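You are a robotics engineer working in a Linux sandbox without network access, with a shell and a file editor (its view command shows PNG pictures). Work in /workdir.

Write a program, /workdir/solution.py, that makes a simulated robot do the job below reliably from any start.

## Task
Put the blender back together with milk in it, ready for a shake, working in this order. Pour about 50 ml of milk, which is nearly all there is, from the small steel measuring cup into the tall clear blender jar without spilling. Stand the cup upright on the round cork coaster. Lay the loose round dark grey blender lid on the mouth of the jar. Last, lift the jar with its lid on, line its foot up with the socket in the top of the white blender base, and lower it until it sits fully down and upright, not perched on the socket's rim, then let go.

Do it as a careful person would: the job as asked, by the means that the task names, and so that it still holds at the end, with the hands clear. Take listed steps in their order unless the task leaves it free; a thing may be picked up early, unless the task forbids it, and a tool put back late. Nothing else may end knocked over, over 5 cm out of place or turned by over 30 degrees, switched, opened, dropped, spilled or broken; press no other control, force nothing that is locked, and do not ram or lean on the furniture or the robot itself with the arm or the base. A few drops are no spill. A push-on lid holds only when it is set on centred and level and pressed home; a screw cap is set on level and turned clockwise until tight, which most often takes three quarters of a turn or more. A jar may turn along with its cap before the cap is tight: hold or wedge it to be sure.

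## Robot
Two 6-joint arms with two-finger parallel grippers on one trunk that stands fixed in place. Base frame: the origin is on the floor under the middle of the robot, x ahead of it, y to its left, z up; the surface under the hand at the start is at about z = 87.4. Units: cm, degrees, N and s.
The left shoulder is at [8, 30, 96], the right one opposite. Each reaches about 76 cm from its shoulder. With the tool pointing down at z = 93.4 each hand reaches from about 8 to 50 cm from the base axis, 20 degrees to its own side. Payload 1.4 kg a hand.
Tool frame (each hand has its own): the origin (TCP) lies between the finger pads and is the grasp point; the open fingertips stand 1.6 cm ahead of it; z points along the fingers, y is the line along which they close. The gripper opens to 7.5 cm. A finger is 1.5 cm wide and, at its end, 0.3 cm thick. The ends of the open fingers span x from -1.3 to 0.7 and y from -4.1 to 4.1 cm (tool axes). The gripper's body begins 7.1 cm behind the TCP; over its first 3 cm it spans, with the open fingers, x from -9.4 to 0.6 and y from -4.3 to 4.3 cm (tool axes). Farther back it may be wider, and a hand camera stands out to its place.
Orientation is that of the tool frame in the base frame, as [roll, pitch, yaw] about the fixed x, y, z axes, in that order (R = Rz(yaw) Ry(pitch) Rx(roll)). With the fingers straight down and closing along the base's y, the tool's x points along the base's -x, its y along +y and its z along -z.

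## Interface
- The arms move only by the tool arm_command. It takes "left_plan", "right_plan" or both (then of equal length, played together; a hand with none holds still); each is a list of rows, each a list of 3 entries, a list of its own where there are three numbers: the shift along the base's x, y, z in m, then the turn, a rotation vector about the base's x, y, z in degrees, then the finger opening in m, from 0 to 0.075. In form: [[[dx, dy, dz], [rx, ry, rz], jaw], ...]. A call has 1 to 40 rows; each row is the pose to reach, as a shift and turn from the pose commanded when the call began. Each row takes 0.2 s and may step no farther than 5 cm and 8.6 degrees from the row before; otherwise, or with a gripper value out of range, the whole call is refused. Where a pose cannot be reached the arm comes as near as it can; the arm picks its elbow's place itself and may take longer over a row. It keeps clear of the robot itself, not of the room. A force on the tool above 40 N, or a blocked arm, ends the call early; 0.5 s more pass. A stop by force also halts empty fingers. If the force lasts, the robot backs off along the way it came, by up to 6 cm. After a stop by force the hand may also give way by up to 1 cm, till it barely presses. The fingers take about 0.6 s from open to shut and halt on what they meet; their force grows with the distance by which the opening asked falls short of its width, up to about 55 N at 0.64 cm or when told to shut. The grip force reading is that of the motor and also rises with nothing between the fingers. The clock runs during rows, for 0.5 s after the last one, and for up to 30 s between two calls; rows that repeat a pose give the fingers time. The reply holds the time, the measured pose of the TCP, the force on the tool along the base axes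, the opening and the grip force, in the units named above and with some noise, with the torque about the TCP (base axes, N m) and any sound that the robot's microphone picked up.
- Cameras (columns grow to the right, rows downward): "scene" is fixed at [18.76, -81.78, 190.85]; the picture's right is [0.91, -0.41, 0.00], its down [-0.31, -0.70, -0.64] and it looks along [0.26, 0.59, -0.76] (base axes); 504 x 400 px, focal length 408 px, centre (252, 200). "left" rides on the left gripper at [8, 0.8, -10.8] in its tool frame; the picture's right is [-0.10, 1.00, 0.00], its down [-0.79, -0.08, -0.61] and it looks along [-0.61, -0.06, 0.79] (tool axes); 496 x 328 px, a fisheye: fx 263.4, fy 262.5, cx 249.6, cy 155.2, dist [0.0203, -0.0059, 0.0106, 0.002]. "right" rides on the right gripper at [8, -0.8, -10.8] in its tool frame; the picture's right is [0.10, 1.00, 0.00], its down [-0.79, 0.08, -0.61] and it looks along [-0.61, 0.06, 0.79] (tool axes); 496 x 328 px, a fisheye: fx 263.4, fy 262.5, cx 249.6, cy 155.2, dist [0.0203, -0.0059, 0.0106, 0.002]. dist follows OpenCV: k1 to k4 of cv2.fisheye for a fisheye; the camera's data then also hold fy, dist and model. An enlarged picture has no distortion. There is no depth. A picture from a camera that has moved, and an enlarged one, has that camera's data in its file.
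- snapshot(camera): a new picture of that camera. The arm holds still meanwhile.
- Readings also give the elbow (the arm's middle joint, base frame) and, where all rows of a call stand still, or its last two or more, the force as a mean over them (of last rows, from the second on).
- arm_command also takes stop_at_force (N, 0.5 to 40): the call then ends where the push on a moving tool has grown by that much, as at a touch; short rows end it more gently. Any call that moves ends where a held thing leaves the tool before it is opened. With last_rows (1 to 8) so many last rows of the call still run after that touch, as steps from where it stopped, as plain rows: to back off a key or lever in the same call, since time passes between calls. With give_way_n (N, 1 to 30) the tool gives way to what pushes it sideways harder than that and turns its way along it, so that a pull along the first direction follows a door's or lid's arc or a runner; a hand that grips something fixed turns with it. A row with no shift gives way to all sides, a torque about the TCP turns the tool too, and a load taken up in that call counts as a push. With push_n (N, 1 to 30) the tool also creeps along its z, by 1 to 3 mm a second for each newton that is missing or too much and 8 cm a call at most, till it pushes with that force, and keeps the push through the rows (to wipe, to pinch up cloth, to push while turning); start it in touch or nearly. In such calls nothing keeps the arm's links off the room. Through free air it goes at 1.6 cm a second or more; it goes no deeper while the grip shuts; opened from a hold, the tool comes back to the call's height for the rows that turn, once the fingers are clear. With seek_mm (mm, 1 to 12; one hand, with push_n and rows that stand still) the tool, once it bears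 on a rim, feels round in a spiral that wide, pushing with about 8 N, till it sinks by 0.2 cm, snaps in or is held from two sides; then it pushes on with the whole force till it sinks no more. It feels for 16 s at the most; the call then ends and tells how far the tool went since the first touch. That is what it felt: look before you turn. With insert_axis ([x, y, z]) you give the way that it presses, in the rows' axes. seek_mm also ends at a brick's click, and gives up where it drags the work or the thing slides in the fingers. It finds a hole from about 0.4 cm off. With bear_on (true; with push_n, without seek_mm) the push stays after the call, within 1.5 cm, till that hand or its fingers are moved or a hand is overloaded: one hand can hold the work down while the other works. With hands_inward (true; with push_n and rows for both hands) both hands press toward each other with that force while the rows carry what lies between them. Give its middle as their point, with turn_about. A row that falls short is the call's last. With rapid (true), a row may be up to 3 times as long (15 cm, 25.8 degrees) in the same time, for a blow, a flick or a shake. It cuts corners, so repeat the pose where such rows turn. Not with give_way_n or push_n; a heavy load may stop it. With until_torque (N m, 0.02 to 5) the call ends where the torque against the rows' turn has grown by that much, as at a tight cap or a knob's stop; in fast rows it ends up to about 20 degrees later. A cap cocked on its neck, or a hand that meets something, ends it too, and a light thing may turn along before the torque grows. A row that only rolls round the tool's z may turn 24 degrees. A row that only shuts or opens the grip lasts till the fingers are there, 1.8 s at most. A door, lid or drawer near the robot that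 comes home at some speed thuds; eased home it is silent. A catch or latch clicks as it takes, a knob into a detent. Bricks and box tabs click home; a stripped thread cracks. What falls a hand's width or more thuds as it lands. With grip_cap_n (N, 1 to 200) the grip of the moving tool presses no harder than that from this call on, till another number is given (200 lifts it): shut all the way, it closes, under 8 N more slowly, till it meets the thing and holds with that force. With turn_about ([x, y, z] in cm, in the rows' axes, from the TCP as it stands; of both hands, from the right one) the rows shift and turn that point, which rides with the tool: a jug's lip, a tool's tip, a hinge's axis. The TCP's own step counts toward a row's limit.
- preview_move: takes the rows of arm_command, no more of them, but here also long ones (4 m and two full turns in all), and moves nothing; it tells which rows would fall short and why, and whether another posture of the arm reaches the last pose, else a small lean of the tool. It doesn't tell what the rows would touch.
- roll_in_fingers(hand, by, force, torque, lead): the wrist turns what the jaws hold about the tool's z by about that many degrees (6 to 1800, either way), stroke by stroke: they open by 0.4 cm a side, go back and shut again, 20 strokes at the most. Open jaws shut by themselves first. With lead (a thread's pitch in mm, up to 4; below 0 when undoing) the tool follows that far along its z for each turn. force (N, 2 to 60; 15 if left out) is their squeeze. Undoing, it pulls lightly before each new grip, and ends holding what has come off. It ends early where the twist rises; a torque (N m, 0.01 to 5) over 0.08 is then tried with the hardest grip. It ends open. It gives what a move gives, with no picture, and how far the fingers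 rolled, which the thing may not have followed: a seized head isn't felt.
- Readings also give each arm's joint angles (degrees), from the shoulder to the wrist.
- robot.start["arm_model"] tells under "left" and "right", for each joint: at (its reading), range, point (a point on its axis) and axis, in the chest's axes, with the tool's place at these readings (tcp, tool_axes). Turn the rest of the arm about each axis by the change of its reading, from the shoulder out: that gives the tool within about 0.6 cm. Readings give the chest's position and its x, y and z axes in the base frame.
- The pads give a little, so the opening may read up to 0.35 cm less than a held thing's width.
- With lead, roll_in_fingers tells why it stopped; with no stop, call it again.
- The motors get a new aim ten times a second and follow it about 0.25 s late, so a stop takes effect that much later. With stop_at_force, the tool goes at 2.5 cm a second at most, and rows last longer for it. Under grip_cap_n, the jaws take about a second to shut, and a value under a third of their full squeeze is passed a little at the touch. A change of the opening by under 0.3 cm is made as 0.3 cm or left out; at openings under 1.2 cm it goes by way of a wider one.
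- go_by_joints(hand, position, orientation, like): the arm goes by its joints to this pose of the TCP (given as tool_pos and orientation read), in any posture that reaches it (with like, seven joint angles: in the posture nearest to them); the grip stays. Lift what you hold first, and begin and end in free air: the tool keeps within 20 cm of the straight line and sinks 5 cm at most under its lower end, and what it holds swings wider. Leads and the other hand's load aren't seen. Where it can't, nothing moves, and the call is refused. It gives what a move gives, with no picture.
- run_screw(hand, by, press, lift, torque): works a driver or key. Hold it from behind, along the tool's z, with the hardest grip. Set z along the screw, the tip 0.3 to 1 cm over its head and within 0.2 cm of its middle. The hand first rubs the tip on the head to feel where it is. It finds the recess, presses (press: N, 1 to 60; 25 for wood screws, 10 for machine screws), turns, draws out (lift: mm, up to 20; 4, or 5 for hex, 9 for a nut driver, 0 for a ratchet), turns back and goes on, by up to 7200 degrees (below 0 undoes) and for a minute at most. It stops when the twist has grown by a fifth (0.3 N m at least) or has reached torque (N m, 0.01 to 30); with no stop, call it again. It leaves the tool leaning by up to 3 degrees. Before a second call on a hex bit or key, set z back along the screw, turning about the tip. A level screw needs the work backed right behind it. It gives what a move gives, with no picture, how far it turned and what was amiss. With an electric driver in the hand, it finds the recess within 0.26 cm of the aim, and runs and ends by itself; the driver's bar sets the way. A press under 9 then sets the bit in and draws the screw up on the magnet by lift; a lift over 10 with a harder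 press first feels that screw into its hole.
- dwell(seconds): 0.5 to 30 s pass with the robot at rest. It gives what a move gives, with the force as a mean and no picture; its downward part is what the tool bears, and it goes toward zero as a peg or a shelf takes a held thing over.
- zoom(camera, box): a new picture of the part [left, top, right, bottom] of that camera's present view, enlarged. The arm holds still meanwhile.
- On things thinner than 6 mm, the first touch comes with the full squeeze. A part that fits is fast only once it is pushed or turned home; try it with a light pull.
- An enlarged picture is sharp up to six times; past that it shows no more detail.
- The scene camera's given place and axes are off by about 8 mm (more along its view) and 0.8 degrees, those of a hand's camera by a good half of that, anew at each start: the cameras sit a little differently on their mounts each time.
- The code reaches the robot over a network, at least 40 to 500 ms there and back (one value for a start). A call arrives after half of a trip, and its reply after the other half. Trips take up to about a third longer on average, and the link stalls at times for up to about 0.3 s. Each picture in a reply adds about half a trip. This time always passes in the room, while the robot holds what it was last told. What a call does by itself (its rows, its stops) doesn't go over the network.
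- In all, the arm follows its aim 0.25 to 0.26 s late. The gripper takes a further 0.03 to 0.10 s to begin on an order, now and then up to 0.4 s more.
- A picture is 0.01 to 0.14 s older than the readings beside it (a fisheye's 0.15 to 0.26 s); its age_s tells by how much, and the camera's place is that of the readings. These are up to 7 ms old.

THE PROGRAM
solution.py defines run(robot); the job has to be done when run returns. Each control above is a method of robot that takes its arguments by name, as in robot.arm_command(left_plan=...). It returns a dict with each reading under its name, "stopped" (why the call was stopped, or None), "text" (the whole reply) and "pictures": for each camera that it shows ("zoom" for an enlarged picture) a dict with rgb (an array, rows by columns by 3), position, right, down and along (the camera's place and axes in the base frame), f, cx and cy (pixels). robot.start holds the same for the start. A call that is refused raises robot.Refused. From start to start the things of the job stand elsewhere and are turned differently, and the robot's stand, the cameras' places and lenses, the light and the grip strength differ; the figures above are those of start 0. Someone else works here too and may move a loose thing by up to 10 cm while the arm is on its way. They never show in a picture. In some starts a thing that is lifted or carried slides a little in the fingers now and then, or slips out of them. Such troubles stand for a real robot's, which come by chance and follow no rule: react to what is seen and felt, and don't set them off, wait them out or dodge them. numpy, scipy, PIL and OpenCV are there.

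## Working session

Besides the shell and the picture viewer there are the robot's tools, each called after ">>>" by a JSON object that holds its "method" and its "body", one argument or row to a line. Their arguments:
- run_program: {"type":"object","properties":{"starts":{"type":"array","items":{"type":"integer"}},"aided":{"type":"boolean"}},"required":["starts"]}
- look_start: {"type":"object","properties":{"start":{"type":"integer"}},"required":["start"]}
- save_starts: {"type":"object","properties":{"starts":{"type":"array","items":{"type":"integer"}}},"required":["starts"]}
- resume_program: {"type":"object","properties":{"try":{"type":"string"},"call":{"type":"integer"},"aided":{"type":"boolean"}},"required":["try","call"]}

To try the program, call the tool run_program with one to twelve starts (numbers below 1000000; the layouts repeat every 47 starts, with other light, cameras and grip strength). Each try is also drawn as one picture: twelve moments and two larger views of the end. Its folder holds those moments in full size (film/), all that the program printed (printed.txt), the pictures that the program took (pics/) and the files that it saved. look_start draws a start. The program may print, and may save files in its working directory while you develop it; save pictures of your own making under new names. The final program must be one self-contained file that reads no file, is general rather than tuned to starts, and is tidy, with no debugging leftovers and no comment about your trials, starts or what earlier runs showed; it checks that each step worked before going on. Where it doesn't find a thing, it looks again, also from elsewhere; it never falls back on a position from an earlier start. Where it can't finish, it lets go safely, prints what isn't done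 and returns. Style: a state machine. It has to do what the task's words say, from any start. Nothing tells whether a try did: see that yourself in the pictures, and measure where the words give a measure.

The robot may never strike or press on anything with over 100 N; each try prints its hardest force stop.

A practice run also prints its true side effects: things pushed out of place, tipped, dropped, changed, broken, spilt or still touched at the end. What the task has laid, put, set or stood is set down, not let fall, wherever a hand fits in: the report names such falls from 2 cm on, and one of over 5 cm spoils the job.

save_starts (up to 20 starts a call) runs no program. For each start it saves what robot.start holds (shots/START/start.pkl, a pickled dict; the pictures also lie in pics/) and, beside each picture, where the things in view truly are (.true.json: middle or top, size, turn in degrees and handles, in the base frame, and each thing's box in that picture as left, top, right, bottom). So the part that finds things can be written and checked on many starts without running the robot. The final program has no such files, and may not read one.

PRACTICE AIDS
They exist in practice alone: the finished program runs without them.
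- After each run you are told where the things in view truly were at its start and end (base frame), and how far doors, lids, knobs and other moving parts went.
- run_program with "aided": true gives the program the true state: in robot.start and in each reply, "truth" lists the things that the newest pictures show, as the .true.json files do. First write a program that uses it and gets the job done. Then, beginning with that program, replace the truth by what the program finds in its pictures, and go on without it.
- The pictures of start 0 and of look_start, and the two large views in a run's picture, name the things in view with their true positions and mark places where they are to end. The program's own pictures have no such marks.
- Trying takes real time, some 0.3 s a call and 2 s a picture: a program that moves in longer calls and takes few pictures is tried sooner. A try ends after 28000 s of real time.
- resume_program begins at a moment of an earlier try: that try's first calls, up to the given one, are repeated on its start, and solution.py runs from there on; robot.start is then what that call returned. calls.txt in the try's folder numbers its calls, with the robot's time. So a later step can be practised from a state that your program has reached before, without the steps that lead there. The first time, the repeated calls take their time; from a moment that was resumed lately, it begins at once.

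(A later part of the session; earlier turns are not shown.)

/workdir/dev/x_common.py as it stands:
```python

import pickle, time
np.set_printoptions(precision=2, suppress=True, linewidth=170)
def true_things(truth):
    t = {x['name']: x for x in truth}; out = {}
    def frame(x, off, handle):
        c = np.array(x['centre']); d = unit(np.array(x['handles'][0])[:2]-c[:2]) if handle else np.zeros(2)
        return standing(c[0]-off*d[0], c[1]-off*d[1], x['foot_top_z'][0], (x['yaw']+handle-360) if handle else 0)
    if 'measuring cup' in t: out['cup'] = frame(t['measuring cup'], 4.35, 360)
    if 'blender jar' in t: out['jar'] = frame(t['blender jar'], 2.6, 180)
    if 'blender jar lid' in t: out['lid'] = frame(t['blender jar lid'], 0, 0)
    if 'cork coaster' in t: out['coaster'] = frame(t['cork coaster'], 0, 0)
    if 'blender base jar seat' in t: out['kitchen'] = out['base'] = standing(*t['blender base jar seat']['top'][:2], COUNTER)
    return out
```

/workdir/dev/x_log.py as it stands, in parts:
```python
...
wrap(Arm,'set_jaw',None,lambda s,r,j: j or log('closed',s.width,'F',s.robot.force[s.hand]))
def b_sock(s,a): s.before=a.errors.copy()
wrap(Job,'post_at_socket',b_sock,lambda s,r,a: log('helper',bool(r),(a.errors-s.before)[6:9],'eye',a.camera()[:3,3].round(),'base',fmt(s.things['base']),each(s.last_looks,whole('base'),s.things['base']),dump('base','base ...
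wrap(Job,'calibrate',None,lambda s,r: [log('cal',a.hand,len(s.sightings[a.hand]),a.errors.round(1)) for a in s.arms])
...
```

```bash
cd /workdir; cat src/p30_room.py src/p40_routes.py src/p45_body.py src/p65_plans.py
```

```text
# ---------------------------------------------------------------- the things and the room

# A thing's frame lies in the middle of its underside, with x toward its handle.
# The base's frame lies on the counter under its socket.
COUNTER = 91.4
CUP_RIM, CUP_HEIGHT, CUP_HANDLE_END, CUP_HANDLE_WIDTH = 3.9, 5.2, 12.6, 2.0
JAR_RIM, JAR_HEIGHT, FOOT, FOOT_HEIGHT = 7.2, 22.0, 4.8, 3.0
JAR_HANDLE = np.array([[7.0, 0, 20.1], [9.8, 0, 19.9], [11.1, 0, 19.2], [11.5, 0, 17.8],
                       [10.7, 0, 9.0], [9.8, 0, 7.9], [6.0, 0, 7.0]])
TUBE = 0.82
LID_RIM, LID_PLUG, LID_TOP, KNOB, KNOB_TOP = 7.5, 1.0, 1.8, 2.0, 4.2
COASTER_RIM, COASTER_TOP = 4.8, 0.5
SOCKET_INNER, SOCKET_OUTER, SOCKET_FLOOR, SOCKET_RIM = 5.14, 5.77, 13.5, 16.5
SOCKET_DEPTH = SOCKET_RIM - SOCKET_FLOOR
LID_ON_JAR = pose(p=(0, 0, JAR_HEIGHT - 0.6))

# Cones are (lower radius, upper radius, lower z, upper z); a wall is an open cone;
# a tube is a line of points with a radius.
SHAPES = {
    "cup": {"cones": [(3.75, CUP_RIM, 0, CUP_HEIGHT)],
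            "tube": (np.array([[4.5, 0, 5.0], [11.7, 0, 5.0]]), 1.0)},
    "jar": {"cones": [(FOOT, FOOT, 0, FOOT_HEIGHT), (5.9, 6.8, 4, 16)],
            "walls": [(6.7, 7.1, 16, JAR_HEIGHT)], "tube": (JAR_HANDLE, TUBE)},
    "lid": {"cones": [(LID_RIM, LID_RIM, 0, LID_TOP)],
            "tube": (np.array([[0, 0, 2.0], [0, 0, 2.4]]), KNOB)},
    "coaster": {"cones": [(COASTER_RIM, COASTER_RIM, 0, COASTER_TOP)]},
    "base": {"cones": [(11.8, 11.8, 0, 8.7), (9, 7.3, 8.7, SOCKET_FLOOR)],
             "walls": [(5.6, 5.6, SOCKET_FLOOR, SOCKET_RIM)]},
}
SHAPES["closed jar"] = {"cones": SHAPES["jar"]["cones"] + [(6.8, 7.3, 16, 22), (LID_RIM, LID_RIM, 22, 23.2),
                                                           (KNOB, KNOB, 23.2, 25.7)], "tube": SHAPES["jar"]["tube"]}

# Furniture and appliances to keep clear of: boxes as (x, x, y, y, z, z) and upright drums as
# (x, y, radius, height). The frame of the "kitchen" lies where the base is first seen.
COUNTER_EDGE, STRIP_RIGHT, STRIP_LEFT = -40.0, -39.0, 60.0
WORKTOPS = np.array([[COUNTER_EDGE - 0.5, 99, -200, 200, -99, 0], [-200, 99, -200, STRIP_RIGHT, -99, 0.5]])
FURNITURE = np.array([[-12, 99, -200, 200, 51, 200], [-13, 99, -200, -32, 0, 22],
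                      [-200, 99, -200, -47, 0, 17], [-46, 99, -200, -48, 0, 40],
                      [-36, 99, STRIP_LEFT, 200, 0, 9]])
APPLIANCES = np.array([[2, -20.3, 9.5, 25], [-7, -23.5, 5, 22], [-6.8, -14.6, 2.4, 5],
                       [1.3, 31.2, 14.1, 13], [1.3, 31.2, 11.5, 19], [1.3, 17.5, 4.5, 13.5], [1.3, 45, 4.5, 13.5]])
TRUNK = np.array([[-20, 13, -39, 39, 0, 90], [-9, 2, -5, 5, 0, 250],
                  [0, 12, 24, 36, 0, 100], [0, 12, -36, -24, 0, 100]])


def rounded(*excess):
    """Distance to a solid from how far a point lies beyond it along each of its axes."""
    outside = np.sqrt(sum(np.maximum(e, 0) ** 2 for e in excess))
    return outside + np.minimum(np.maximum.reduce(excess), 0)


def box_distance(X, boxes):
    return np.minimum.reduce([rounded(*[np.maximum(b[2 * i] - X[..., i], X[..., i] - b[2 * i + 1])
                                        for i in range(3)]) for b in boxes])


def shape_distance(name, X):
    shape, r, z = SHAPES[name], np.hypot(X[..., 0], X[..., 1]), X[..., 2]
    found = []
    for kind in ("cones", "walls"):
        for r0, r1, z0, z1 in shape.get(kind, ()):
            out = r - np.interp(z, [z0, z1], [r0, r1])
            found.append(rounded(out if kind == "cones" else np.abs(out) - 0.15, np.maximum(z0 - z, z - z1)))
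    if "tube" in shape:
        points, radius = shape["tube"]
        for a, d in zip(points, np.diff(points, axis=0)):
            t = np.clip((X - a) @ d / (d @ d), 0, 1)
            found.append(np.linalg.norm(X - a - t[..., None] * d, axis=-1) - radius)
    return np.minimum.reduce(found)


def ring(radius, z, n=48):
    a = np.arange(n) * 2 * np.pi / n
    return np.c_[radius * np.cos(a), radius * np.sin(a), np.full(n, z)]


def along(points, step):
    """Evenly spaced points on a line through the given ones."""
    s = np.r_[0, np.cumsum(np.linalg.norm(np.diff(points, axis=0), axis=1))]
    t = np.linspace(0, s[-1], int(s[-1] / step) + 2)
    return np.stack([np.interp(t, s, c) for c in np.transpose(points)], -1)


def skin_of(name):
    """Small balls on the surface of a thing."""
    shape, parts = SHAPES[name], []
    for r0, r1, z0, z1 in shape["cones"] + shape.get("walls", []):
        for r, z in along([[r0, z0], [r1, z1]], 5.0):
            parts.append(np.c_[ring(r, z, 14), np.zeros(14)])
    parts.append(np.c_[ring(shape["cones"][0][0] / 2, 0, 6), np.zeros(6)])
    if "tube" in shape:
        line = along(shape["tube"][0], 2.5)
        parts.append(np.c_[line, np.full(len(line), shape["tube"][1])])
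    return np.vstack(parts)


SKIN = {name: skin_of(name) for name in SHAPES}


def ball_gap(A, B):
    """Least gap between two sets of balls; either may be stacked."""
    a, b = A[..., :3], B[..., :3]
    square = (a * a).sum(-1)[..., None] + (b * b).sum(-1)[..., None, :] - 2 * a @ np.swapaxes(b, -1, -2)
    return (np.sqrt(np.maximum(square, 0)) - A[..., 3:] - B[..., None, :, 3]).min((-1, -2))


def room_gap(balls, things, worktop=True):
    """Least gap of balls (..., n, 4) from the things and the kitchen."""
    X, found = balls[..., :3], []
    for name, T in without(things, "kitchen").items():
        found.append(shape_distance(name, (X - T[:3, 3]) @ T[:3, :3]))
    if "kitchen" in things:
        L = X - things["kitchen"][:3, 3]
        found.append(box_distance(L, np.vstack([FURNITURE, WORKTOPS]) if worktop else FURNITURE))
        found += [rounded(np.hypot(L[..., 0] - x, L[..., 1] - y) - r, L[..., 2] - h) for x, y, r, h in APPLIANCES]
    else:
        found.append(box_distance(X, [[30, 200, -200, 200, 0, COUNTER + 24]]))
    return (np.minimum.reduce(found) - balls[..., 3]).min(-1)


def without(things, *names):
    return {name: T for name, T in things.items() if name not in names}


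# ---------------------------------------------------------------- routes

TRAVEL_GAP = 1.8


def find_route(start, goal, scale, spread, gap_of, rng):
    """States that lead from start to goal around obstacles, with two corners at most.

    The gap that is asked for grows from what the two ends have to TRAVEL_GAP.
    """
    ends = np.array([start, goal])
    at_ends = gap_of(ends) - 0.2

    def length(d):
        return np.linalg.norm(d / scale, axis=-1)

    def free(states):
        flat = states.reshape(-1, len(goal))
        gaps = np.concatenate([gap_of(some) for some in np.array_split(flat, len(flat) // 600 + 1)])
        asked = np.minimum(TRAVEL_GAP, (at_ends + 0.08 * length(flat[:, None] - ends)).min(1))
        return (gaps > asked).reshape(states.shape[:-1])

    def roughly_free(a, b):
        return free(np.linspace(a, b, 11)[1:-1]).all(0)

    def line(*corners):
        legs = [np.linspace(a, b, int(np.abs((b - a) / scale).max()) + 2)[1:] for a, b in zip(corners, corners[1:])]
        return np.vstack([start] + legs)

    if free(line(start, goal)).all():
        return line(start, goal)
    for wider in (0.6, 1.0, 1.6, 2.4, 1.0):
        size = 300, len(goal)
        share = np.clip(rng.uniform(-0.3, 1.3, (300, 1)) + rng.normal(0, 0.4, size), 0, 1)
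        nodes = start + share * (goal - start) + wider * spread * rng.normal(size=size) * rng.random((300, 1))
        nodes = np.vstack([ends, nodes[free(nodes)][:110]])
        first, last = (np.vstack([end, nodes[roughly_free(end, nodes)]]) for end in ends)
        total = length(first - start)[:, None] + length(first[:, None] - last) + length(last - goal)
        order = np.argsort(total * rng.uniform(1, 1.25, total.shape), axis=None)[:250]
        i, j = np.unravel_index(order, total.shape)
        for a, b in np.stack([first[i], last[j]], 1)[roughly_free(first[i], last[j])][:30]:
            if free(line(start, a, b, goal)).all():
                return line(start, a, b, goal)
    return None


def paced(poses, step, angle):
    """Splits a path into the rows of several calls, each starting and ending gently."""
    lengths = np.maximum(np.linalg.norm(np.diff(poses[:, :3, 3], axis=0), axis=1) / step,
                         np.linalg.norm(turn_between(poses[:-1], poses[1:]), axis=1) / angle)
    s = np.r_[0, np.cumsum(lengths + 1e-6)]
    turning, calls = Slerp(s, Rotation.from_matrix(poses[:, :3, :3])), int(s[-1] / 24) + 1
    t = np.linspace(0, 1, int(1.5 * s[-1] / calls) + 2)[1:]
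    for k in range(calls):
        at = np.minimum((k + t * t * (3 - 2 * t)) / calls, 1) * s[-1]
        yield pose(turning(at).as_matrix(), np.stack([np.interp(at, s, c) for c in poses[:, :3, 3].T], -1))


class Stopped(Trouble):
    """The robot ended a move early."""


class Arm:
    """An arm with its readings. Poses are true ones, joint angles are those that it reads.

    Its errors are the offsets of six joints, the shift of its stand and the slip of its camera mount.
    """

    ERROR_SPREAD = np.array([0.8, 0.6, 0.8, 2.5, 2.5, 3.0, 1.2, 0.3, 0.3, 0.4, 0.4, 0.5, 0.35, 0.35, 0.35])
    FRICTION_LAG = np.array([0.14, 0.25, 0.32, 0.28, 0.23, 0.28])
    LAG_PER_SAG = np.array([0, 0.17, 0.11, 0.04, 0.04, 0.04])
    STIFFNESS = np.array([80.0, 80, 80, 10, 10, 10])
    MOST_TRAIL = 4.5

    def __init__(self, robot, hand):
        self.robot, self.hand = robot, hand
        self.errors, self.lag, self.jaw = np.zeros(15), np.zeros(6), WIDE
        self.load, self.aim_known = np.zeros(4), False
        self.read(robot.start)
        self.aim = self.meant = self.q
        self.mount = inv(forward(hand, self.q)) @ View(robot.start["pictures"][hand]).T

    def read(self, reply):
        R = Rotation.from_euler("xyz", reply[self.hand + "_orientation"], degrees=True).as_matrix()
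        self.q = inverse(self.hand, pose(R, reply[self.hand + "_tool_pos"]))
        self.width = reply[self.hand + "_gripper_width"]

    def tool(self, q=None, errors=None):
        q, e = self.q if q is None else q, self.errors if errors is None else errors
        return shifted(forward(self.hand, q + e[:6]), e[6:9])

    def camera(self, q=None, errors=None):
        return self.tool(q, errors) @ nudge(self.mount, (self.errors if errors is None else errors)[9:])

    def joints(self, T):
        return inverse(self.hand, shifted(T, -self.errors[6:9])) - self.errors[:6]

    def room(self, q):
        return np.minimum(joint_room(q), joint_room(q + self.errors[:6]) + 2)

    def balls(self, q=None, jaw=None):
        q, jaw = self.q if q is None else q, self.width if jaw is None else jaw
        return arm_balls(self.hand, q + self.errors[:6], jaw) + np.r_[self.errors[6:9], 0]

    def gap(self, q, jaw, things, others=None):
        """Least gap of the arm from the room, the trunk, itself and the balls in others."""
        balls = self.balls(q, jaw)
        outer = balls[..., :-len(FORE_BALLS) - len(UPPER_BALLS), :]
        gaps = [room_gap(balls, things), (box_distance(outer[..., :3], TRUNK) - outer[..., 3]).min(-1),
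                ball_gap(outer[..., :-len(WRIST_BALLS), :], balls[..., -len(UPPER_BALLS):, :])]
        if others is not None:
            gaps.append(ball_gap(balls, others) - 2.0)
        return np.minimum.reduce(gaps)

    def route(self, goal, things, others, rng):
        """Tool poses that take the empty hand to another posture, or None."""
        def gap_of(q):
            return np.where(joint_room(q) > room, self.gap(q, self.jaw, things, others), -99)

        room = min(joint_room(np.array([self.q, goal])).min() - 0.5, 2.0)
        states = find_route(self.q, goal, np.array([1.5, 1.5, 2, 3, 4, 6]), np.array([20, 25, 25, 25, 25, 35]),
                            gap_of, rng)
        return None if states is None else self.tool(states)

    def sag(self, q):
        """Degrees by which each joint gives under the load (its centre times its weight, and its weight)."""
        moment = forward(self.hand, q + np.eye(7, 6, -1))[:, 2] @ self.load / 100
        return np.degrees(np.degrees(moment[1:] - moment[0]) / self.STIFFNESS)

    def _take(self, reply, aim):
        self.read(reply)
        self.aim = aim
        if reply["stopped"]:
            self.aim, self.meant, self.aim_known = self.q + self.sag(self.q), self.q, False
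            raise Stopped(reply["stopped"])

    def by_joints(self, aim):
        T, self.aim_known = forward(self.hand, aim), True
        angles = Rotation.from_matrix(T[:3, :3]).as_euler("xyz", degrees=True)
        try:
            reply = self.robot.go_by_joints(hand=self.hand, position=T[:3, 3].tolist(), orientation=angles.tolist(),
                                            like=np.insert(aim, 2, 0).tolist())
        except self.robot.Refused:
            return self.by_rows([aim])
        self._take(reply, aim)

    def by_rows(self, aims):
        begin = forward(self.hand, self.aim)
        rows = through([begin] + list(forward(self.hand, aims)), 4.9, 8.5)[1:]
        plan = [[((T[:3, 3] - begin[:3, 3]) / 100).tolist(), turn_between(begin, T).tolist(), self.jaw / 100]
                for T in rows]
        self._take(self.robot.arm_command(**{self.hand + "_plan": plan}), aims[-1])

    def _play(self, aims, expected):
        """Rows count a tool that is far behind its aim as blocked, so heavy loads go by the joints."""
        if not self.aim_known:
            self.by_joints(np.clip(self.aim, JOINT_LOW + 1, JOINT_HIGH - 1))
        aims = np.clip(aims, JOINT_LOW + 1, JOINT_HIGH - 1)
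        places = forward(self.hand, np.vstack([self.aim, aims]))[:, :3, 3]
        trails = places[[0, -1]] - forward(self.hand, np.array([self.q, expected]))[:, :3, 3]
        if np.linalg.norm(trails, axis=1).max() < self.MOST_TRAIL:
            return self.by_rows(aims)
        way = np.cumsum(np.linalg.norm(np.diff(places, axis=0), axis=1))
        for share in np.linspace(0, 1, int(way[-1] / 5) + 2)[1:-1]:
            self.by_joints(aims[np.abs(way - share * way[-1]).argmin()])
        self.by_joints(aims[-1])

    def follow(self, poses, step=3.5, angle=7.0, touching=False):
        """Moves along the poses; each joint's aim leads by what friction and the load take away.

        In touch with something, it goes on from where it was meant to be, so that pressure does not build up.
        """
        for part in paced(through([self.tool(self.meant if touching else self.q)] + list(poses)), step, angle):
            wanted, begin = self.joints(part), self.meant if touching else self.q
            rest, aims = self.aim - begin - self.lag - self.sag(begin), []
            for before, q in zip(np.vstack([begin, wanted]), wanted):
                sag = self.sag(q)
                most = self.FRICTION_LAG + self.LAG_PER_SAG * np.abs(sag)
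                self.lag = np.clip(self.lag + 4 * (q - before), -most, most)
                aims.append(q + self.lag + sag + rest)
            self.meant = wanted[-1]
            self._play(aims, self.meant)

    def bear(self, weight, centre=(0, 0, 0)):
        """Takes up or gives up a load without moving."""
        bare = self.aim - self.sag(self.q)
        self.load = weight * np.r_[centre, 1.0]
        self._play(np.linspace(self.aim, bare + self.sag(self.q), 7)[1:], self.q)

    def relax(self):
        """Aims at where the arm is, so that it does not spring when the fingers open."""
        self.load, self.lag, self.meant = np.zeros(4), np.zeros(6), self.q
        self.aim = self.aim if self.aim_known else self.q
        self._play(np.linspace(self.aim, self.q, 4)[1:], self.q)

    def miss(self, T):
        """How far the tool is from T, with a degree counted as 0.15 cm."""
        now = self.tool()
        return max(np.linalg.norm(now[:3, 3] - T[:3, 3]), 0.15 * np.linalg.norm(turn_between(now, T)))

    def settle(self, T, within=0.15):
        for _ in range(5):
            if self.miss(T) < within:
                return
            self.follow([T], 1.0, 2.5)
        if self.miss(T) > 1.5:
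            raise Trouble(f"the {self.hand} hand does not get where it should")

    def set_jaw(self, jaw):
        self.jaw = jaw
        self.by_rows([self.aim] * 3)


# ---------------------------------------------------------------- grips and plans

# T is the tool in the thing's frame, and back the way from there to where the open hand waits.
# The opening lies between the two widths while the thing is held. A cup pours toward lip.
Grip = namedtuple("Grip", "T back jaw widths cost lip", defaults=[0.0])


def jar_grips():
    """The fingers cross the handle, so that the jar's weight bears on their faces."""
    for across, depth, cost in ((60, 2.1, 2.2), (68, 2.1, 1.2), (76, 2.1, 0.4), (86, 2.1, 0), (99, 1.8, 0.7), (106, 0.5, 5)):
        for side, (lean, z) in product((1, -1), ((83, 10.8), (90, 11.2), (90, 12.6), (97, 12.4), (97, 13.8), (104, 14.8))):
            T = pose(spin(1, 5.2) @ pointing(180 + side * across, lean), [9.88 + 0.091 * z, 0, z]) @ pose(p=depth * UP)
            yield Grip(T, -(depth + 4.2) * T[:3, 2], 3.6, (1.1, 1.9), abs(lean - 93) / 20 + cost)


def cup_grips():
    """By the edges of the handle, or else by the rim, away from where it pours."""
    for lean, lip in product((-30, -15, 0, 15, 30, 42, 52, 58), (90, -90)):
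        yield Grip(pose(pointing(180, lean), [7.8, 0, 4.9]), 4 * UP, 4.6, (1.3, 2.2), 0.5 * (not 0 <= lean < 55), lip)
    for place, side, lean in product((-110, -85, -60, -40, 40, 60, 85, 110), (1, -1), (25, 45)):
        T = standing(0, 0, 0, place) @ pose(pointing(90 * side, lean), [3.75, 0, CUP_HEIGHT - 0.6])
        yield Grip(T, 4.5 * UP, 3.6, (0.1, 1.2), 2.0, place + 180)


def lid_grips():
    for heading, lean in product(range(-75, 76, 25), (40, 52)):
        yield Grip(pose(pointing(heading, lean), 3.3 * UP), 3.5 * UP, 6.8, (3.4, 4.3), 0.0)


GRIPS = {"jar": list(jar_grips()), "cup": list(cup_grips()), "lid": list(lid_grips())}
GRIPS["closed jar"] = GRIPS["jar"]
HEADINGS = np.arange(0, 360, 15.0)
LIFT, MOST_TILT, DIP, MOVE_COST = 2.5, 97.0, 7.0, 4.0


def shortfall(value, enough, least, limit):
    """Nothing where the value is enough, some down to the least, much below that, and infinite below the limit."""
    share = np.maximum(enough - value, 0) / (enough - least)
    return np.where(value > limit, np.where(share < 1, 2, 12) * share ** 2, np.inf)


def strain(arm, chain, jaw, things):
    """How awkward it is for the tool to pass through a chain of poses (links, ..., 4, 4)."""
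    q = arm.joints(np.asarray(chain))
    cost = shortfall(arm.room(q).min(0), 14, 2, -4)
    fine = np.flatnonzero(np.isfinite(cost))
    for some in np.array_split(fine, len(fine) // 500 + 1):
        gaps = arm.gap(q.reshape(len(q), -1, 6)[:, some], jaw, things)
        cost.flat[some] += shortfall(gaps.min(0), 2.2, 0.5, -0.3)
    return cost


def grip_strain(arm, grip, poses, things):
    """The strain of taking or leaving a thing at these poses."""
    T = poses @ grip.T
    chain = [T, poses @ shifted(grip.T, grip.back)]
    reaches = arm.room(arm.joints(shifted(T, LIFT * UP))) > 2
    return np.where(reaches, strain(arm, chain, grip.jaw, things) + grip.cost / 2, np.inf)


def turned(T):
    """A pose in all headings."""
    return T @ standing(0, 0, 0, HEADINGS)


def free_places(name, things):
    """Poses on the counter at which a thing may be put down."""
    x, y = np.meshgrid(COUNTER_EDGE + np.arange(7.5, 21, 4), np.arange(-12, 46, 5.0))
    poses = turned(shifted(things["kitchen"], np.c_[x.ravel(), y.ravel(), 0 * x.ravel()])[:, None]).reshape(-1, 4, 4)
    return poses[room_gap(moved_balls(poses, SKIN[name]), without(things, name), worktop=False) > 2.0]


def pouring(jar, grip, heading, tilt):
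    """The pose of the cup as it pours toward a heading, with all of it above the jar's mouth."""
    R = spin(2, heading) @ spin(1, tilt) @ spin(2, -grip.lip)
    high = JAR_HEIGHT + np.maximum(1.8, 1.4 + CUP_HEIGHT * np.cos(np.radians(tilt)))
    lip = jar[:3, 3] + spin(2, heading) @ [-1.5, 0, 0] + np.multiply.outer(high, UP)
    return pose(R, lip - R @ spin(2, grip.lip) @ [CUP_RIM, 0, CUP_HEIGHT])


def pour_strain(arm, grip, things):
    """For each heading, the strain of pouring that way."""
    cups = np.array([pouring(things["jar"], grip, HEADINGS, tilt) for tilt in (0, 35, 70, MOST_TILT)])
    clear = room_gap(moved_balls(cups, SKIN["cup"]), without(things, "cup")).min(0) > 0.6
    return np.where(clear, strain(arm, cups @ grip.T, grip.widths[1], without(things, "cup")), np.inf)


def coaster_places(things):
    return turned(shifted(things["coaster"], COASTER_TOP * UP))


def coaster_strain(arm, grip, things):
    """For each heading, the strain of standing the cup on the coaster."""
    places, others = coaster_places(things), without(things, "cup", "coaster")
    clear = room_gap(moved_balls(places, SKIN["cup"]), others) > 0.4
    return np.where(clear, grip_strain(arm, grip, places, others), np.inf)


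def lid_places(jars):
    return turned((jars @ LID_ON_JAR)[..., None, :, :])


def lid_strain(arm, grip, things, jars):
    """For each pose of the jar and each heading, the strain of laying the lid on it."""
    places = lid_places(jars)
    chain = [places @ grip.T, places @ shifted(grip.T, grip.back), dipping(arm, places, 0, 0, 1.5) @ grip.T]
    return strain(arm, chain, grip.jaw, without(things, "lid", "jar"))


def lid_strain_at(arms, things, jars):
    """For each pose of the jar, the least strain of laying the lid on it."""
    spots, index = np.unique(jars[:, :3, 3].round(2), axis=0, return_inverse=True)
    costs = [lid_strain(arm, grip, things, pose(p=spots)).min(-1) for arm in arms for grip in GRIPS["lid"][:2]]
    return np.min(costs, 0)[index.ravel()]


def seat_places(things):
    return turned(shifted(things["base"], SOCKET_FLOOR * UP))


def dipping(arm, seats, ahead, aside, height, dip=DIP):
    """The pose of a round thing with its edge dipped on the side of the arm, shifted from its seat."""
    away = spin(2, bearing(seats[..., :3, 3] - arm_root(arm.hand)))
    R = away @ spin(1, -dip) @ inv(away) @ seats[..., :3, :3]
    return pose(R, seats[..., :3, 3] + away @ [ahead, aside, height])


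def seat_strain(arm, grip, things, eye):
    """For each heading, the strain of seating the jar; the arm should not hide the socket from the eye."""
    seats = seat_places(things)
    chain = [seats @ shifted(grip.T, d) for d in (0 * UP, (SOCKET_DEPTH + LIFT) * UP, grip.back)]
    chain.append(dipping(arm, seats, 0, 0, SOCKET_DEPTH / 2) @ grip.T)
    cost = strain(arm, chain, grip.jaw, without(things, "jar", "closed jar", "lid"))
    rim = placed(things["base"], ring(SOCKET_OUTER, SOCKET_RIM, 16))
    for i in np.flatnonzero(np.isfinite(cost)):
        cost[i] += 1.5 * hidden(eye, rim, arm.balls(arm.joints(chain[1][i]), 1.5)).mean()
    return cost


def easiest(costs):
    """The index of the cheapest heading, with cheap neighbours preferred."""
    if not np.isfinite(costs.min()):
        raise Trouble("the goal is out of reach with this grip")
    return (costs + (np.roll(costs, 1).clip(0, 3) + np.roll(costs, -1).clip(0, 3)) / 4).argmin()


Move = namedtuple("Move", "cost arm grip place")


def plan_move(name, T, pairs, things, finish_with, finish_from, usable):
    """The first grip of the cheapest way to a goal, and the place for the thing if it must be put down.

    Each pair is an arm and a grip. finish_with(arm, grip) is the cost of finishing with that grip, finish_from(poses) that of the pose
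    from which the thing is taken for the last time, and usable(arm, grip) the cost of beginning with a grip.
    """
    now, finish = (np.array([cost(arm, grip) for arm, grip in pairs]) for cost in (usable, finish_with))
    direct = now + finish + finish_from(T[None])[0]
    best = Move(direct.min(), *pairs[direct.argmin()], None)
    places = free_places(name, things)
    if best.cost < MOVE_COST + 1 or not len(places):
        return best
    table = np.array([grip_strain(arm, grip, places, without(things, name)) for arm, grip in pairs])
    left = (table + finish[:, None]).min(0) + finish_from(places)
    for _ in range(3):
        left = np.minimum(left, MOVE_COST + (table + (table + left).min(1, keepdims=True)).min(0))
    total = now[:, None] + MOVE_COST + table + left + apart(places, T) / 40
    i, k = np.unravel_index(total.argmin(), total.shape)
    return best if best.cost <= total[i, k] else Move(total[i, k], *pairs[i], places[k])
```

```bash
cd /workdir; cat src/p70_senses.py; ls runs | tail -15
```

```text
# ---------------------------------------------------------------- moving about and looking

# T is the pose of the thing in the tool's frame.
Held = namedtuple("Held", "name arm grip T")


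class Moved(Trouble):
    """A thing is no longer where it was seen."""


class Body:
    """Both arms and the three cameras, with what is known of the things."""

    STRIPS = [(50, -46), (50, -13), (50, 20)]
    SIGHT = unit(np.array([0, -0.25, 1.0]))

    def __init__(self, robot):
        self.robot, self.rng = robot, np.random.default_rng(0)
        self.arms = [Arm(robot, hand) for hand in SIDE]
        self.scene = View(robot.start["pictures"]["scene"])
        self.things, self.lost, self.held = {}, set(), None

    def other(self, arm):
        return self.arms[arm is self.arms[0]]

    def free_arms(self):
        return [arm for arm in self.arms if not self.held or arm is not self.held.arm]

    def held_pose(self):
        return self.held.arm.tool() @ self.held.T

    def in_way_of(self, arm):
        """Balls of the other arm and of what it holds."""
        balls = self.other(arm).balls()
        if self.held and self.held.arm is not arm:
            return np.vstack([balls, moved_balls(self.held_pose(), SKIN[self.held.name])])
        return balls

    def travel(self, arm, path, step, angle, pauses=()):
        """Follows a path. Before it, and at some distances from its end, it looks whether anything has moved."""
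        left = np.linalg.norm(path[:, :3, 3] - path[-1, :3, 3], axis=1)
        for leg in np.split(path, sorted({np.argmax(left < far) for far in pauses if left[0] > far + 3})):
            self.watch()
            arm.follow(leg, step, angle)

    def reach(self, arm, postures, pauses=()):
        """Goes to the first of the postures to which there is a way; tells whether there was one."""
        for q in postures[:3]:
            path = arm.route(q, self.things, self.in_way_of(arm), self.rng)
            if path is not None:
                self.travel(arm, path, 4.5, 8.0, pauses)
                return True
        return False

    def go(self, arm, q, pauses=()):
        if not self.reach(arm, [q, q], pauses):
            raise Trouble(f"there is no free way for the {arm.hand} arm")

    def park(self, *arms):
        for arm in arms or self.free_arms():
            if np.abs(arm.q - PARKED).max() > 5:
                self.go(arm, PARKED)

    def viewpoints(self, arm, name, T, distances, slopes):
        """Free postures from which the hand's camera sees a thing, nearest first."""
        middle, radius = bounds(name, T)
        low, high = [-130, -15, -50, distances[0]], [130, 80, 50, distances[1]]
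        heading, lean, roll, far = self.rng.uniform(low, high, (8000, 4)).T
        cameras = (pose(pointing(heading, lean, roll)) @ arm.mount)[:, :3, :3]
        sight = cameras @ self.SIGHT
        eyes, slope = middle - far[:, None] * sight, -np.degrees(np.arcsin(sight[:, 2]))
        q = arm.joints(pose(cameras, eyes) @ inv(arm.mount))
        fine = np.flatnonzero((arm.room(q) > 8) & (slope > slopes[0]) & (slope < slopes[1]))[:600]
        rays = np.linspace(np.c_[eyes[fine], np.ones(len(fine))], np.r_[middle, radius / 3], 14, axis=1)[:, :11]
        clear = np.minimum(room_gap(rays, without(self.things, name, "coaster"), worktop=False),
                           ball_gap(rays, self.other(arm).balls())) > 0
        fine = fine[clear & (arm.gap(q[fine], arm.jaw, self.things, self.in_way_of(arm)) > 3.5)]
        cost = np.linalg.norm(q[fine] - arm.q, axis=1) - 3 * np.minimum(arm.room(q[fine]), 20) + 3 * far[fine]
        return q[fine[np.argsort(cost)]]

    def post(self, arm, name, T, distances, slopes):
        """Brings a hand's camera to where it sees a thing. Gives the arm, or None if it does not get there."""
        return arm if self.reach(arm, self.viewpoints(arm, name, T, distances, slopes)) else None

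    def enlarged(self, camera, wide, *regions):
        """The part of a camera's wide view that holds some balls, each a middle and a radius."""
        uv = wide.project(np.vstack([middle + radius * DIRECTIONS for middle, radius in regions]))
        span = np.clip(np.ptp(uv, axis=0), wide.size / 6, wide.size)
        low = np.clip((uv.min(0) + uv.max(0) - span) / 2, 0, wide.size - span)
        reply = self.robot.zoom(camera=camera, box=[int(c) for c in np.r_[low, low + span]])
        view = View(reply["pictures"]["zoom"])
        view.T = wide.T @ inv(wide.given) @ view.given
        return view

    def strips(self):
        return [self.enlarged("scene", self.scene, (np.array([x, y, COUNTER + 2]), 22)) for x, y in self.STRIPS]

    def hand_view(self, arm):
        return View(self.robot.snapshot(camera=arm.hand)["pictures"][arm.hand], arm.camera())

    def look_at(self, view, name, T):
        """The edges of a view, without those of the arms and the other things in front of a thing."""
        things = {**self.things, self.held.name: self.held_pose()} if self.held else self.things
        covers = [moved_balls(at, COVERS[other]) for other, at in without(things, name).items() if other in COVERS]
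        balls = np.vstack([arm.balls() for arm in self.arms] + covers)
        far = np.linalg.norm(balls[:, :3] - view.eye, axis=1)
        return Look(view, balls[(far > balls[:, 3] + 1.5) & (far < np.linalg.norm(bounds(name, T)[0] - view.eye) + 4)])

    def looks(self, name, T, reach=2.0, hand=None, helper=None):
        """Looks at a thing by the scene camera, the camera of the working hand and, enlarged, that of a helper."""
        region = bounds(name, T, reach)
        views = [self.enlarged("scene", self.scene, region)]
        if hand:
            views.append(self.hand_view(hand))
        if helper:
            views.append(self.enlarged(helper.hand, self.hand_view(helper), region))
        return [self.look_at(view, name, T) for view in views]

    def gone(self):
        """The things that are missing from their places, though these can be seen."""
        things = without(self.things, "kitchen", *self.lost)
        if not things:
            return []
        overview = self.enlarged("scene", self.scene, *(bounds(*thing) for thing in things.items()))
        return [name for name, T in things.items()
                if missing([self.look_at(overview, name, T)], name, T) and missing(self.looks(name, T), name, T)]

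    def watch(self):
        gone = self.gone()
        if gone:
            raise Moved(f"the {gone[0]} has moved")

    def note(self, name, T):
        self.things[name] = T
        self.lost.discard(name)

    def refine(self, name, **cameras):
        """Measures a known thing afresh; tells whether it is seen about where it was."""
        T, (body, handle) = self.things[name], OUTLINES[name]
        looks = self.looks(name, T, **cameras)
        T = polish(looks, whole(name), T, T, [0.4, 0.4, 0, 0, 0, 0 if handle is None else 1.5])
        seen = score(looks, body, T) > LEAST[name][0]
        if seen:
            self.note(name, T)
        return seen

    def taken(self, name, T):
        """Whether another thing is known to stand at a place."""
        others = without(self.things, name, "kitchen", *self.lost)
        return any(apart(T, at) < 6 and {name, other} != {"cup", "coaster"} for other, at in others.items())

    def spot(self, name, T, reach, helper=None):
        """Notes where a thing stands, and how it is turned, if it is seen within reach of T; tells whether it is."""
        looks, outline = self.looks(name, T, reach, helper=helper)[-1:], whole(name)
        T, sure = fit_standing(looks, name, T, reach)
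        if self.taken(name, T):
            return False
        if reach > 4:
            return sure > 0.7 and self.spot(name, T, 0.8, helper)
        if "kitchen" not in self.things:
            # The cameras are not yet calibrated, so the thing may seem to lean.
            leaning = polish(looks, outline, T, pose(p=bounds(name, T)[0]), [0.3, 0.3, 0.5, 1.2, 1.2, 0])
            sure = max(sure, score(looks, outline, leaning) / LEAST[name][0])
        if sure >= 1:
            self.note(name, T)
        return sure >= 1

    def see_askew(self, name, **cameras):
        """Measures a thing that may sit too high or tilted on another; tells whether it is seen."""
        T, outline = self.things[name], whole(name)
        looks = self.looks(name, T, 4.0, **cameras)
        spread = np.array([0.2, 0.2, 0.15, 1.0, 1.0, 0 if OUTLINES[name][1] is None else 2.0])
        guesses = ((T, 1), (T, 4), (shifted(T, SOCKET_DEPTH * UP), 4))
        fits = np.array([polish(looks, outline, guess, guess, wider * spread) for guess, wider in guesses])
        best = fits[(matched(looks, outline, fits)[0] - [0, 0.03, 0.05]).argmax()]
        seen = score(looks, outline, best) > LEAST[name][0]
        if seen:
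            self.note(name, best)
        return seen

    def spot_near(self, name):
        T = self.things[name]
        return self.see_askew(name) if T[2, 3] > COUNTER + 1 else self.spot(name, T, 12)

    def candidates(self, name):
        """The likeliest places for a thing anywhere on the counter."""
        if name == "base":
            views, spans = [self.enlarged("scene", self.scene, (np.array([76, -22, COUNTER + 16]), 26))], ((60, 92), (-50, 5))
        else:
            views, spans = self.strips(), ((30, 72), (-70, 45))
        looks = [self.look_at(view, name, standing(60, 0, COUNTER)) for view in views]
        x, y = (np.arange(*span, 0.3) for span in spans)
        places = best_places(looks, OUTLINES[name][0][::3], standing(0, 0, COUNTER), x, y, 12)
        fits = [fit_standing(looks, name, T, 0.5) for T in places if not self.taken(name, T)]
        return [T for T, _ in sorted(fits, key=lambda fit: -fit[1])[:3]]

    def find(self, name):
        """Finds a thing that is not in hand: where it was, near there, anywhere, and then with the hands' cameras."""
        if self.held and self.held.name == name:
            return
        if name in self.things:
            if self.refine(name) or name in self.lost and self.spot_near(name):
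                return
            self.park()
            if self.refine(name) or self.spot_near(name):
                return
        self.lost.add(name)
        self.park()
        guesses = self.candidates(name)
        if any(self.spot(name, T, 1.5) for T in guesses):
            return
        sweep = [standing(48, y, COUNTER) for y in (-45, -25, -5, 15)] * (name != "base")
        for T in ([self.things[name]] if name in self.things else []) + guesses[:1] + sweep:
            for arm in sorted(self.free_arms(), key=lambda a: -SIDE[a.hand] * T[1, 3]):
                if self.post(arm, name, T, (35, 50), (45, 80)) or self.post(arm, name, T, (40, 70), (20, 45)):
                    seen = self.spot(name, T, 12, arm)
                    self.park(arm)
                    if seen:
                        return
        raise Trouble(f"the {name} is not to be found")

    def calibration_postures(self, arm, count):
        """Postures that show the counter to the hand's camera and differ as much as may be."""
        q = self.rng.uniform(JOINT_LOW, JOINT_HIGH, (60000, 6))
        q[:, 0] = self.rng.uniform(-25, 55, len(q))
        q = q[joint_room(q) > 12]
        C = arm.camera(q)
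        sight, high = C[:, :3, :3] @ self.SIGHT, C[:, 2, 3] - COUNTER
        x, y, _ = (C[:, :3, 3] - sight * (high / sight[:, 2])[:, None] - self.things["kitchen"][:3, 3]).T
        q = q[(sight[:, 2] < -0.55) & (high > 15) & (x > -34) & (x < -18) & (y > -25) & (y < 45)]
        q = q[arm.gap(q, WIDE, self.things) > 5.5]
        chosen = [q[0]]
        while len(chosen) < count:
            chosen.append(q[cdist(q / q.std(0), chosen / q.std(0)).min(1).argmax()])
        return chosen

    def sight_counter(self, arm, counter, found):
        """Adds to found pictures of the counter from many postures, each located on the counter's map."""
        for _ in range(3):
            if len(found) >= 6:
                break
            todo = self.calibration_postures(arm, 8)
            while todo and len(found) < 8:
                if self.reach(arm, [todo.pop(cdist([arm.q], todo).argmin())]):
                    view = self.hand_view(arm)
                    match = counter.locate(view)
                    if match:
                        some = self.rng.permutation(len(match[0]))[:60]
                        found.append((arm, arm.q, view, match[0][some], match[1][some]))
        self.park(arm)
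        if len(found) < 4:
            raise Trouble(f"the {arm.hand} camera does not recognise the counter")


046_start31
047_start31
048_start31
049_start21
049_start26
049_start27
049_start28
049_start30
049_start31
049_start32
049_start33
049_start34
049_start35
049_start36
049_start37
```

```bash
cd /workdir; cp -r src dev/src_049; sed -i 's/def b_sock(s,a): s.before=a.errors.copy()/def b_sock(s,a): s.before_errors=a.errors.copy()/; s/(a.errors-s.before)\[6:9\]/(a.errors-s.before_errors)[6:9]/' dev/x_log.py; grep -v "^.\{0,12\}\(fit\|refine\|missing\)" runs/049_start36/log.txt | cut -c1-190 | head -70; cat dev/lib.py
```

```text
   0 #0 == survey real 0 cpu 0 pics 0
  13 #11 == calibrate real 18 cpu 2 pics 5
 172 #92 cal left 7 [-0.9  0.2 -0.4  2.5 -1.  -3.5  1.   0.1 -0.7 -1.  -0.1  0.2 -0.7 -0.2  0. ]
 172 #92 cal right 8 [ 0.4 -0.2 -0.1  0.3 -1.4  3.   0.8 -0.1 -0.2  0.1  0.2  0.8  0.1  0.1  0. ]
 177 #93 == take_cup real 359 cpu 55 pics 60
 182 #100 milk 66.8 [66.7, 67.0] L11
 182 #102 plan cup 6.0 right rim45 (52.63,-27.30,91.40 h-165.0 t0.0)
 202 #111 PRINT take_cup: the cup is not where the hand went for it
 202 #111 == recover real 402 cpu 60 pics 74
 206 #113 == take_cup real 405 cpu 60 pics 75
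 206 #115 plan cup 6.0 right rim45 (52.63,-27.30,91.40 h-165.0 t0.0)
 226 #128 closed 0.57 F 56.0
 230 #132 held cup (52.83,-27.16,93.30 h-92.4 t2.9) d [ 0.47  0.25 -0.18] [-0.2 -3.  -0.2] [0.47 0.57] w 0.54 F 55.9 TRUE [51.5, -32.3, 96.2] y-95.0 t5 z93.0 L18
 235 #137 held cup (52.54,-27.16,94.10 h-91.4 t2.9) d [ 0.06 -0.09  0.06] [-1.9 -1.5  1. ] [0.59 0.57] w 0.54 F 56.0 TRUE [51.3, -32.2, 96.9] y-95.0 t3 z93.9 L19
 244 #141 held cup (52.21,-27.38,93.84 h-166.5 t1.7) d [-0.19 -0.02  0.12] [ 0.7 -0.1 -2.7] [0.62 0.63] w 0.54 F 55.3 TRUE [47.5, -29.3, 96.5] y-168.0 t2 z93.6 L20
 244 #143 held cup (52.22,-27.40,93.83 h-167.1 t1.9) d [ 0.01 -0.02 -0.01] [-0.4  0.1 -0.6] [0.61 0.65] w 0.54 F 55.3 TRUE [47.5, -29.3, 96.5] y-168.0 t2 z93.6 L21
 259 #149 lowered [0.1  0.01 0.01]
 266 #155 == take_cup real 508 cpu 71 pics 94
 266 #157 plan cup 0.0 right hdl52 None
 283 #167 closed 1.76 F 56.1
 287 #171 held cup (52.66,-27.12,93.55 h-163.4 t0.7) d [ 0.09 -0.01  0.06] [ 0.4 -1.1  0.4] [0.56 0.23] w 1.76 F 55.7 TRUE [47.8, -29.3, 96.2] y-165.0 t1 z93.5 L25
 294 #175 == pour real 549 cpu 75 pics 101
 294 #175 PRINT pour: there is no free way for the cup
 294 #175 == recover real 563 cpu 81 pics 101
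 301 #177 == take_cup real 572 cpu 81 pics 102
 301 #178 plan cup 0.0 right hdl52 None
 304 #179 == pour real 576 cpu 82 pics 103
 304 #182 held cup (52.71,-27.40,93.93 h-164.6 t2.2) d [-0.04 -0.3  -0.01] [-2.2  0.3 -0.9] [0.55 0.26] w 1.76 F 55.8 TRUE [47.9, -29.2, 96.6] y-165.0 t1 z93.8 L27
 312 #186 held cup (52.58,-23.20,105.47 h-160.8 t1.5) d [0.14 0.1  0.09] [ 0.8 -1.2  0.7] [0.67 0.34] w 1.76 F 55.7 TRUE [47.8, -25.4, 108.1] y-162.0 t1 z105.3 L28
 318 #190 held cup (48.31,-12.73,116.10 h-167.4 t3.0) d [-0.05  0.03 -0.02] [-1.2  0.8 -1.2] [0.66 0.25] w 1.76 F 56.2 TRUE [43.6, -14.4, 118.7] y-167.0 t2 z115.8 L29
 324 #194 held cup (41.16,-4.39,114.76 h-166.8 t2.3) d [ 0.04 -0.05 -0.1 ] [ 0.2  0.2 -0.2] [0.66 0.29] w 1.76 F 55.6 TRUE [36.5, -6.0, 117.4] y-167.0 t1 z114.6 L30
 331 #198 held cup (40.56,-1.80,117.42 h-164.9 t40.8) d [-0.12  0.12 -0.03] [1.  0.2 0.1] [0.66 0.25] w 1.76 F 55.9 TRUE [36.4, -5.3, 119.3] y-165.0 t42 z114.7 L31
 339 #201 held cup (40.57,-1.98,118.88 h-165.2 t66.6) d [ 0.12 -0.25 -0.08] [-0.  -2.  -0.5] [0.51 0.34] w 1.76 F 56.4 TRUE [36.5, -5.9, 119.8] y-165.0 t68 z115.0 L32
 357 #205 == stand_cup real 796 cpu 95 pics 120
 357 #205 plan cup 0.0 right hdl52 None
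 357 #208 held cup (41.24,-4.11,114.57 h-164.9 t0.7) d [ 0.06  0.14 -0.15] [-0.   0.4  0.3] [0.63 0.26] w 1.76 F 56.3 TRUE [36.6, -5.8, 117.3] y-167.0 t2 z114.3 L33
 366 #213 held cup (43.57,8.31,105.63 h-160.6 t2.1) d [-0.03 -0.    0.07] [-1.3  0.3 -0.5] [0.65 0.29] w 1.76 F 56.2 TRUE [39.3, 6.2, 108.0] y-162.0 t2 z105.0 L35
 371 #217 held cup (44.37,9.31,94.92 h-167.3 t0.7) d [0.03 0.01 0.12] [ 1.5 -0.3 -2.1] [0.7  0.24] w 1.76 F 57.1 TRUE [40.0, 7.3, 97.2] y-166.0 t2 z94.2 L36
 371 #219 held cup (44.37,9.39,94.89 h-167.3 t1.3) d [ 0.    0.08 -0.03] [0.6 0.2 0. ] [0.65 0.25] w 1.76 F 57.1 TRUE [40.0, 7.3, 97.1] y-166.0 t2 z94.2 L37
 379 #223 held cup (44.08,9.03,94.26 h-167.0 t1.6) d [-0.25 -0.11 -0.13] [-1.3  0.6 -2.3] [0.7  0.24] w 1.76 F 55.7 TRUE [39.8, 7.1, 96.7] y-164.0 t2 z93.8 L38
 391 #230 lowered [0.31 0.29 0.28]
 399 #237 == check_milk real 899 cpu 105 pics 137
 413 #246 milk 19.3 [19.4, 19.2] L42
 413 #246 PRINT About 48 of 67 ml are in the jar.
 417 #247 == place_jar real 925 cpu 106 pics 144
 417 #248 plan jar 5.6 left b86/l90/z13 (44.63,-32.30,91.40 h90.0 t0.0)
 437 #259 closed 1.54 F 55.7
 441 #263 held jar (42.41,-9.51,92.35 h2.2 t1.6) d [ 0.03 -0.07 -0.02] [-0.7  0.4 -0.1] [0.43 0.19] w 1.54 F 55.9 TRUE [44.9, -10.2, 103.3] y-179.0 t2 z91.9 L44
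 446 #267 held jar (42.65,-9.44,93.62 h2.5 t0.5) d [ 0.04  0.02 -0.03] [ 0.2 -0.2 -0. ] [0.43 0.18] w 1.54 F 55.9 TRUE [44.9, -10.2, 104.7] y-179.0 t1 z93.5 L45
 455 #274 held jar (43.84,-33.07,94.75 h88.1 t1.9) d [-0.24 -0.1  -0.08] [ 0.   1.2 -0.7] [0.27 0.24] w 1.54 F 56.2 TRUE [43.6, -30.6, 105.2] y-92.0 t1 z94.1 L46
 455 #276 held jar (44.54,-33.30,94.88 h88.2 t2.3) d [ 0.7  -0.23  0.13] [-0.5 -2.3  0.2] [0.26 0.24] w 1.54 F 56.2 TRUE [43.6, -30.6, 105.3] y-92.0 t1 z94.1 L47
 464 #279 held jar (44.52,-32.05,93.95 h89.8 t0.3) d [-0.28  0.08 -0.05] [ 0.1  0.2 -0.6] [0.25 0.28] w 1.54 F 56.5 TRUE [43.8, -30.0, 104.4] y-90.0 t3 z92.8 L48
 472 #283 lowered [ 0.2  -0.31  0.27]
 481 #290 == place_jar real 1095 cpu 124 pics 164
 481 #291 plan jar 0.8 right b77/l98/z14 None
 484 #292 == take_lid real 1102 cpu 125 pics 165
 484 #294 plan lid 0.1 right hdl52 None
 514 #310 closed 3.86 F 55.6
 518 #314 held lid (51.04,-49.03,93.22 h-0.3 t1.4) d [ 0.01  0.13 -0.08] [-0.3  0.8 -0.3] [0.28 0.19] w 3.86 F 56.4 TRUE [50.0, -50.0, 95.5] y180.0 t1 z93.2 L54
 524 #316 == lay_lid real 1215 cpu 131 pics 175
 524 #316 PRINT lay_lid: there is no free way for the lid
 524 #316 == recover real 1220 cpu 136 pics 175
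 530 #318 == take_lid real 1236 cpu 136 pics 176
 530 #319 plan lid 0.0 right hdl52 None
 532 #320 == lay_lid real 1242 cpu 136 pics 177
 532 #320 PRINT lay_lid: there is no free way for the lid
 532 #320 == recover real 1250 cpu 141 pics 177
 538 #322 == take_lid real 1266 cpu 141 pics 178
 538 #323 plan lid 0.0 right hdl52 None
 540 #324 == lay_lid real 1272 cpu 141 pics 179
import glob, sys, pickle, json, os, time
exec(''.join(open(f).read() for f in sorted(glob.glob('/workdir/src/p*.py'))), globals())
np.set_printoptions(precision=2, suppress=True, linewidth=170)
def load(s): return pickle.load(open(f'/workdir/shots/{s}/start.pkl','rb'))
def truth(s): return {x['name']:x for x in json.load(open(f'/workdir/shots/{s}/pics/000_scene.true.json'))['things']}
def tile(ims,n,path='/workdir/dev/a.png'):
    ims=list(ims); h=max(i.shape[0] for i in ims); w=max(i.shape[1] for i in ims)
    ims=[np.dstack([i]*3) if i.ndim==2 else i for i in ims]
    ims=[cv2.copyMakeBorder(i,0,h-i.shape[0],0,w-i.shape[1],0) for i in ims]
    while len(ims)%n: ims.append(ims[0]*0)
    cv2.imwrite(path,np.vstack([np.hstack(ims[i:i+n]) for i in range(0,len(ims),n)])[...,::-1])
def mkview(d):
    v=View.__new__(View); v.__dict__.update(d); return v
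def data(s,run='029'):
    d=pickle.load(open(f'/workdir/runs/{run}_start{s}/data.pkl','rb')); return d['th'],[mkview(x) for x in d['strips']],{k:mkview(x) for k,x in d['views'].items()}
SS=[0,2,5,8,11,12,17,19,23,27,31,38]
def small(im,f): return cv2.resize(im,None,fx=f,fy=f,interpolation=cv2.INTER_AREA)
def draw(view,outline,T,f=2,col=(255,0,0),im=None):
    im=cv2.resize(view.rgb,None,fx=f,fy=f,interpolation=cv2.INTER_CUBIC) if im is None else im
    X=placed(T,outline[:,:3]); way=outline[:,3:6]@T[:3,:3].T; te=(view.eye-T[:3,3])@T[:3,:3]-outline[:,:3]
    sh=((te*outline[:,6:9]).sum(-1)>=0)&((te*outline[:,9:12]).sum(-1)>=0); X=silhouette(X,way,outline[:,12:13],view.eye)
    for u,v in (view.project(X)[sh]+0.5)*f-0.5: cv2.circle(im,(int(u*16),int(v*16)),12,col,-1,cv2.LINE_AA,4)
    return im
exec(open('/workdir/dev/x_common.py').read())
class FakeRobot:
    def __init__(s,start): s.start=start
def layout(s):
    st=load(s); arms=[Arm(FakeRobot(st),h) for h in ('right','left')]
    return true_things(json.load(open(f'/workdir/shots/{s}/pics/000_scene.true.json'))['things']),arms,np.array(st['pictures']['scene']['position'])
def fmt(T): return '(%.0f,%.0f,%.0f)'%(T[0,3],T[1,3],heading_of(T))
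def gname(name,g):
    if name=='jar': return 'b%.0f/l%.0f/z%.0f'%(wrapped(bearing(g.T[:3,2])-180),np.degrees(np.arccos(-g.T[2,2])),g.T[2,3])
    return ('rim' if g.cost>=2 else 'hdl')+'%.0f'%np.degrees(np.arccos(-g.T[2,2]))
def getlook(run,i):
    d=pickle.load(open(f'/workdir/runs/{run}/look{i:03d}.pkl','rb')); d['looks']=[]
    for x in d['views']:
        v=mkview(x); l=Look(v); l.free=(x['free'] if x['free'].ndim==2 else np.unpackbits(x['free'])[:l.free.size].reshape(l.free.shape)).astype(np.float32); d['looks'].append(l)
    return d
def overlay(l,o,T,f=1.3,im=None,col=(255,0,0)):
    if im is None:
        im=l.view.rgb.copy(); im[l.free==0,2]=np.minimum(im[l.free==0,2].astype(int)+50,255); im=cv2.resize(im,None,fx=f,fy=f,interpolation=cv2.INTER_CUBIC)
    return draw(l.view,o,T,f,col,im)
def getjob(path):
    d=pickle.load(open('/workdir/runs/'+path,'rb')); J=Job.__new__(Job); J.robot=None
    def made(cls,x): o=cls.__new__(cls); o.__dict__.update(x); return o
    J.arms=[made(Arm,dict(a,robot=None)) for a in d.pop('_arms')]; J.scene,*J.strips=[made(View,v) for v in d.pop('_views')]
    h=d.pop('_held'); J.held=h and Held(h[0],J.arms[h[1]],Grip(*h[2]) if isinstance(h[2],tuple) else GRIPS[h[0]][min(h[2],len(GRIPS[h[0]])-1)],h[3]); J.way_out=None; J.failed_grips=[]; J.__dict__.update(d); return J
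```

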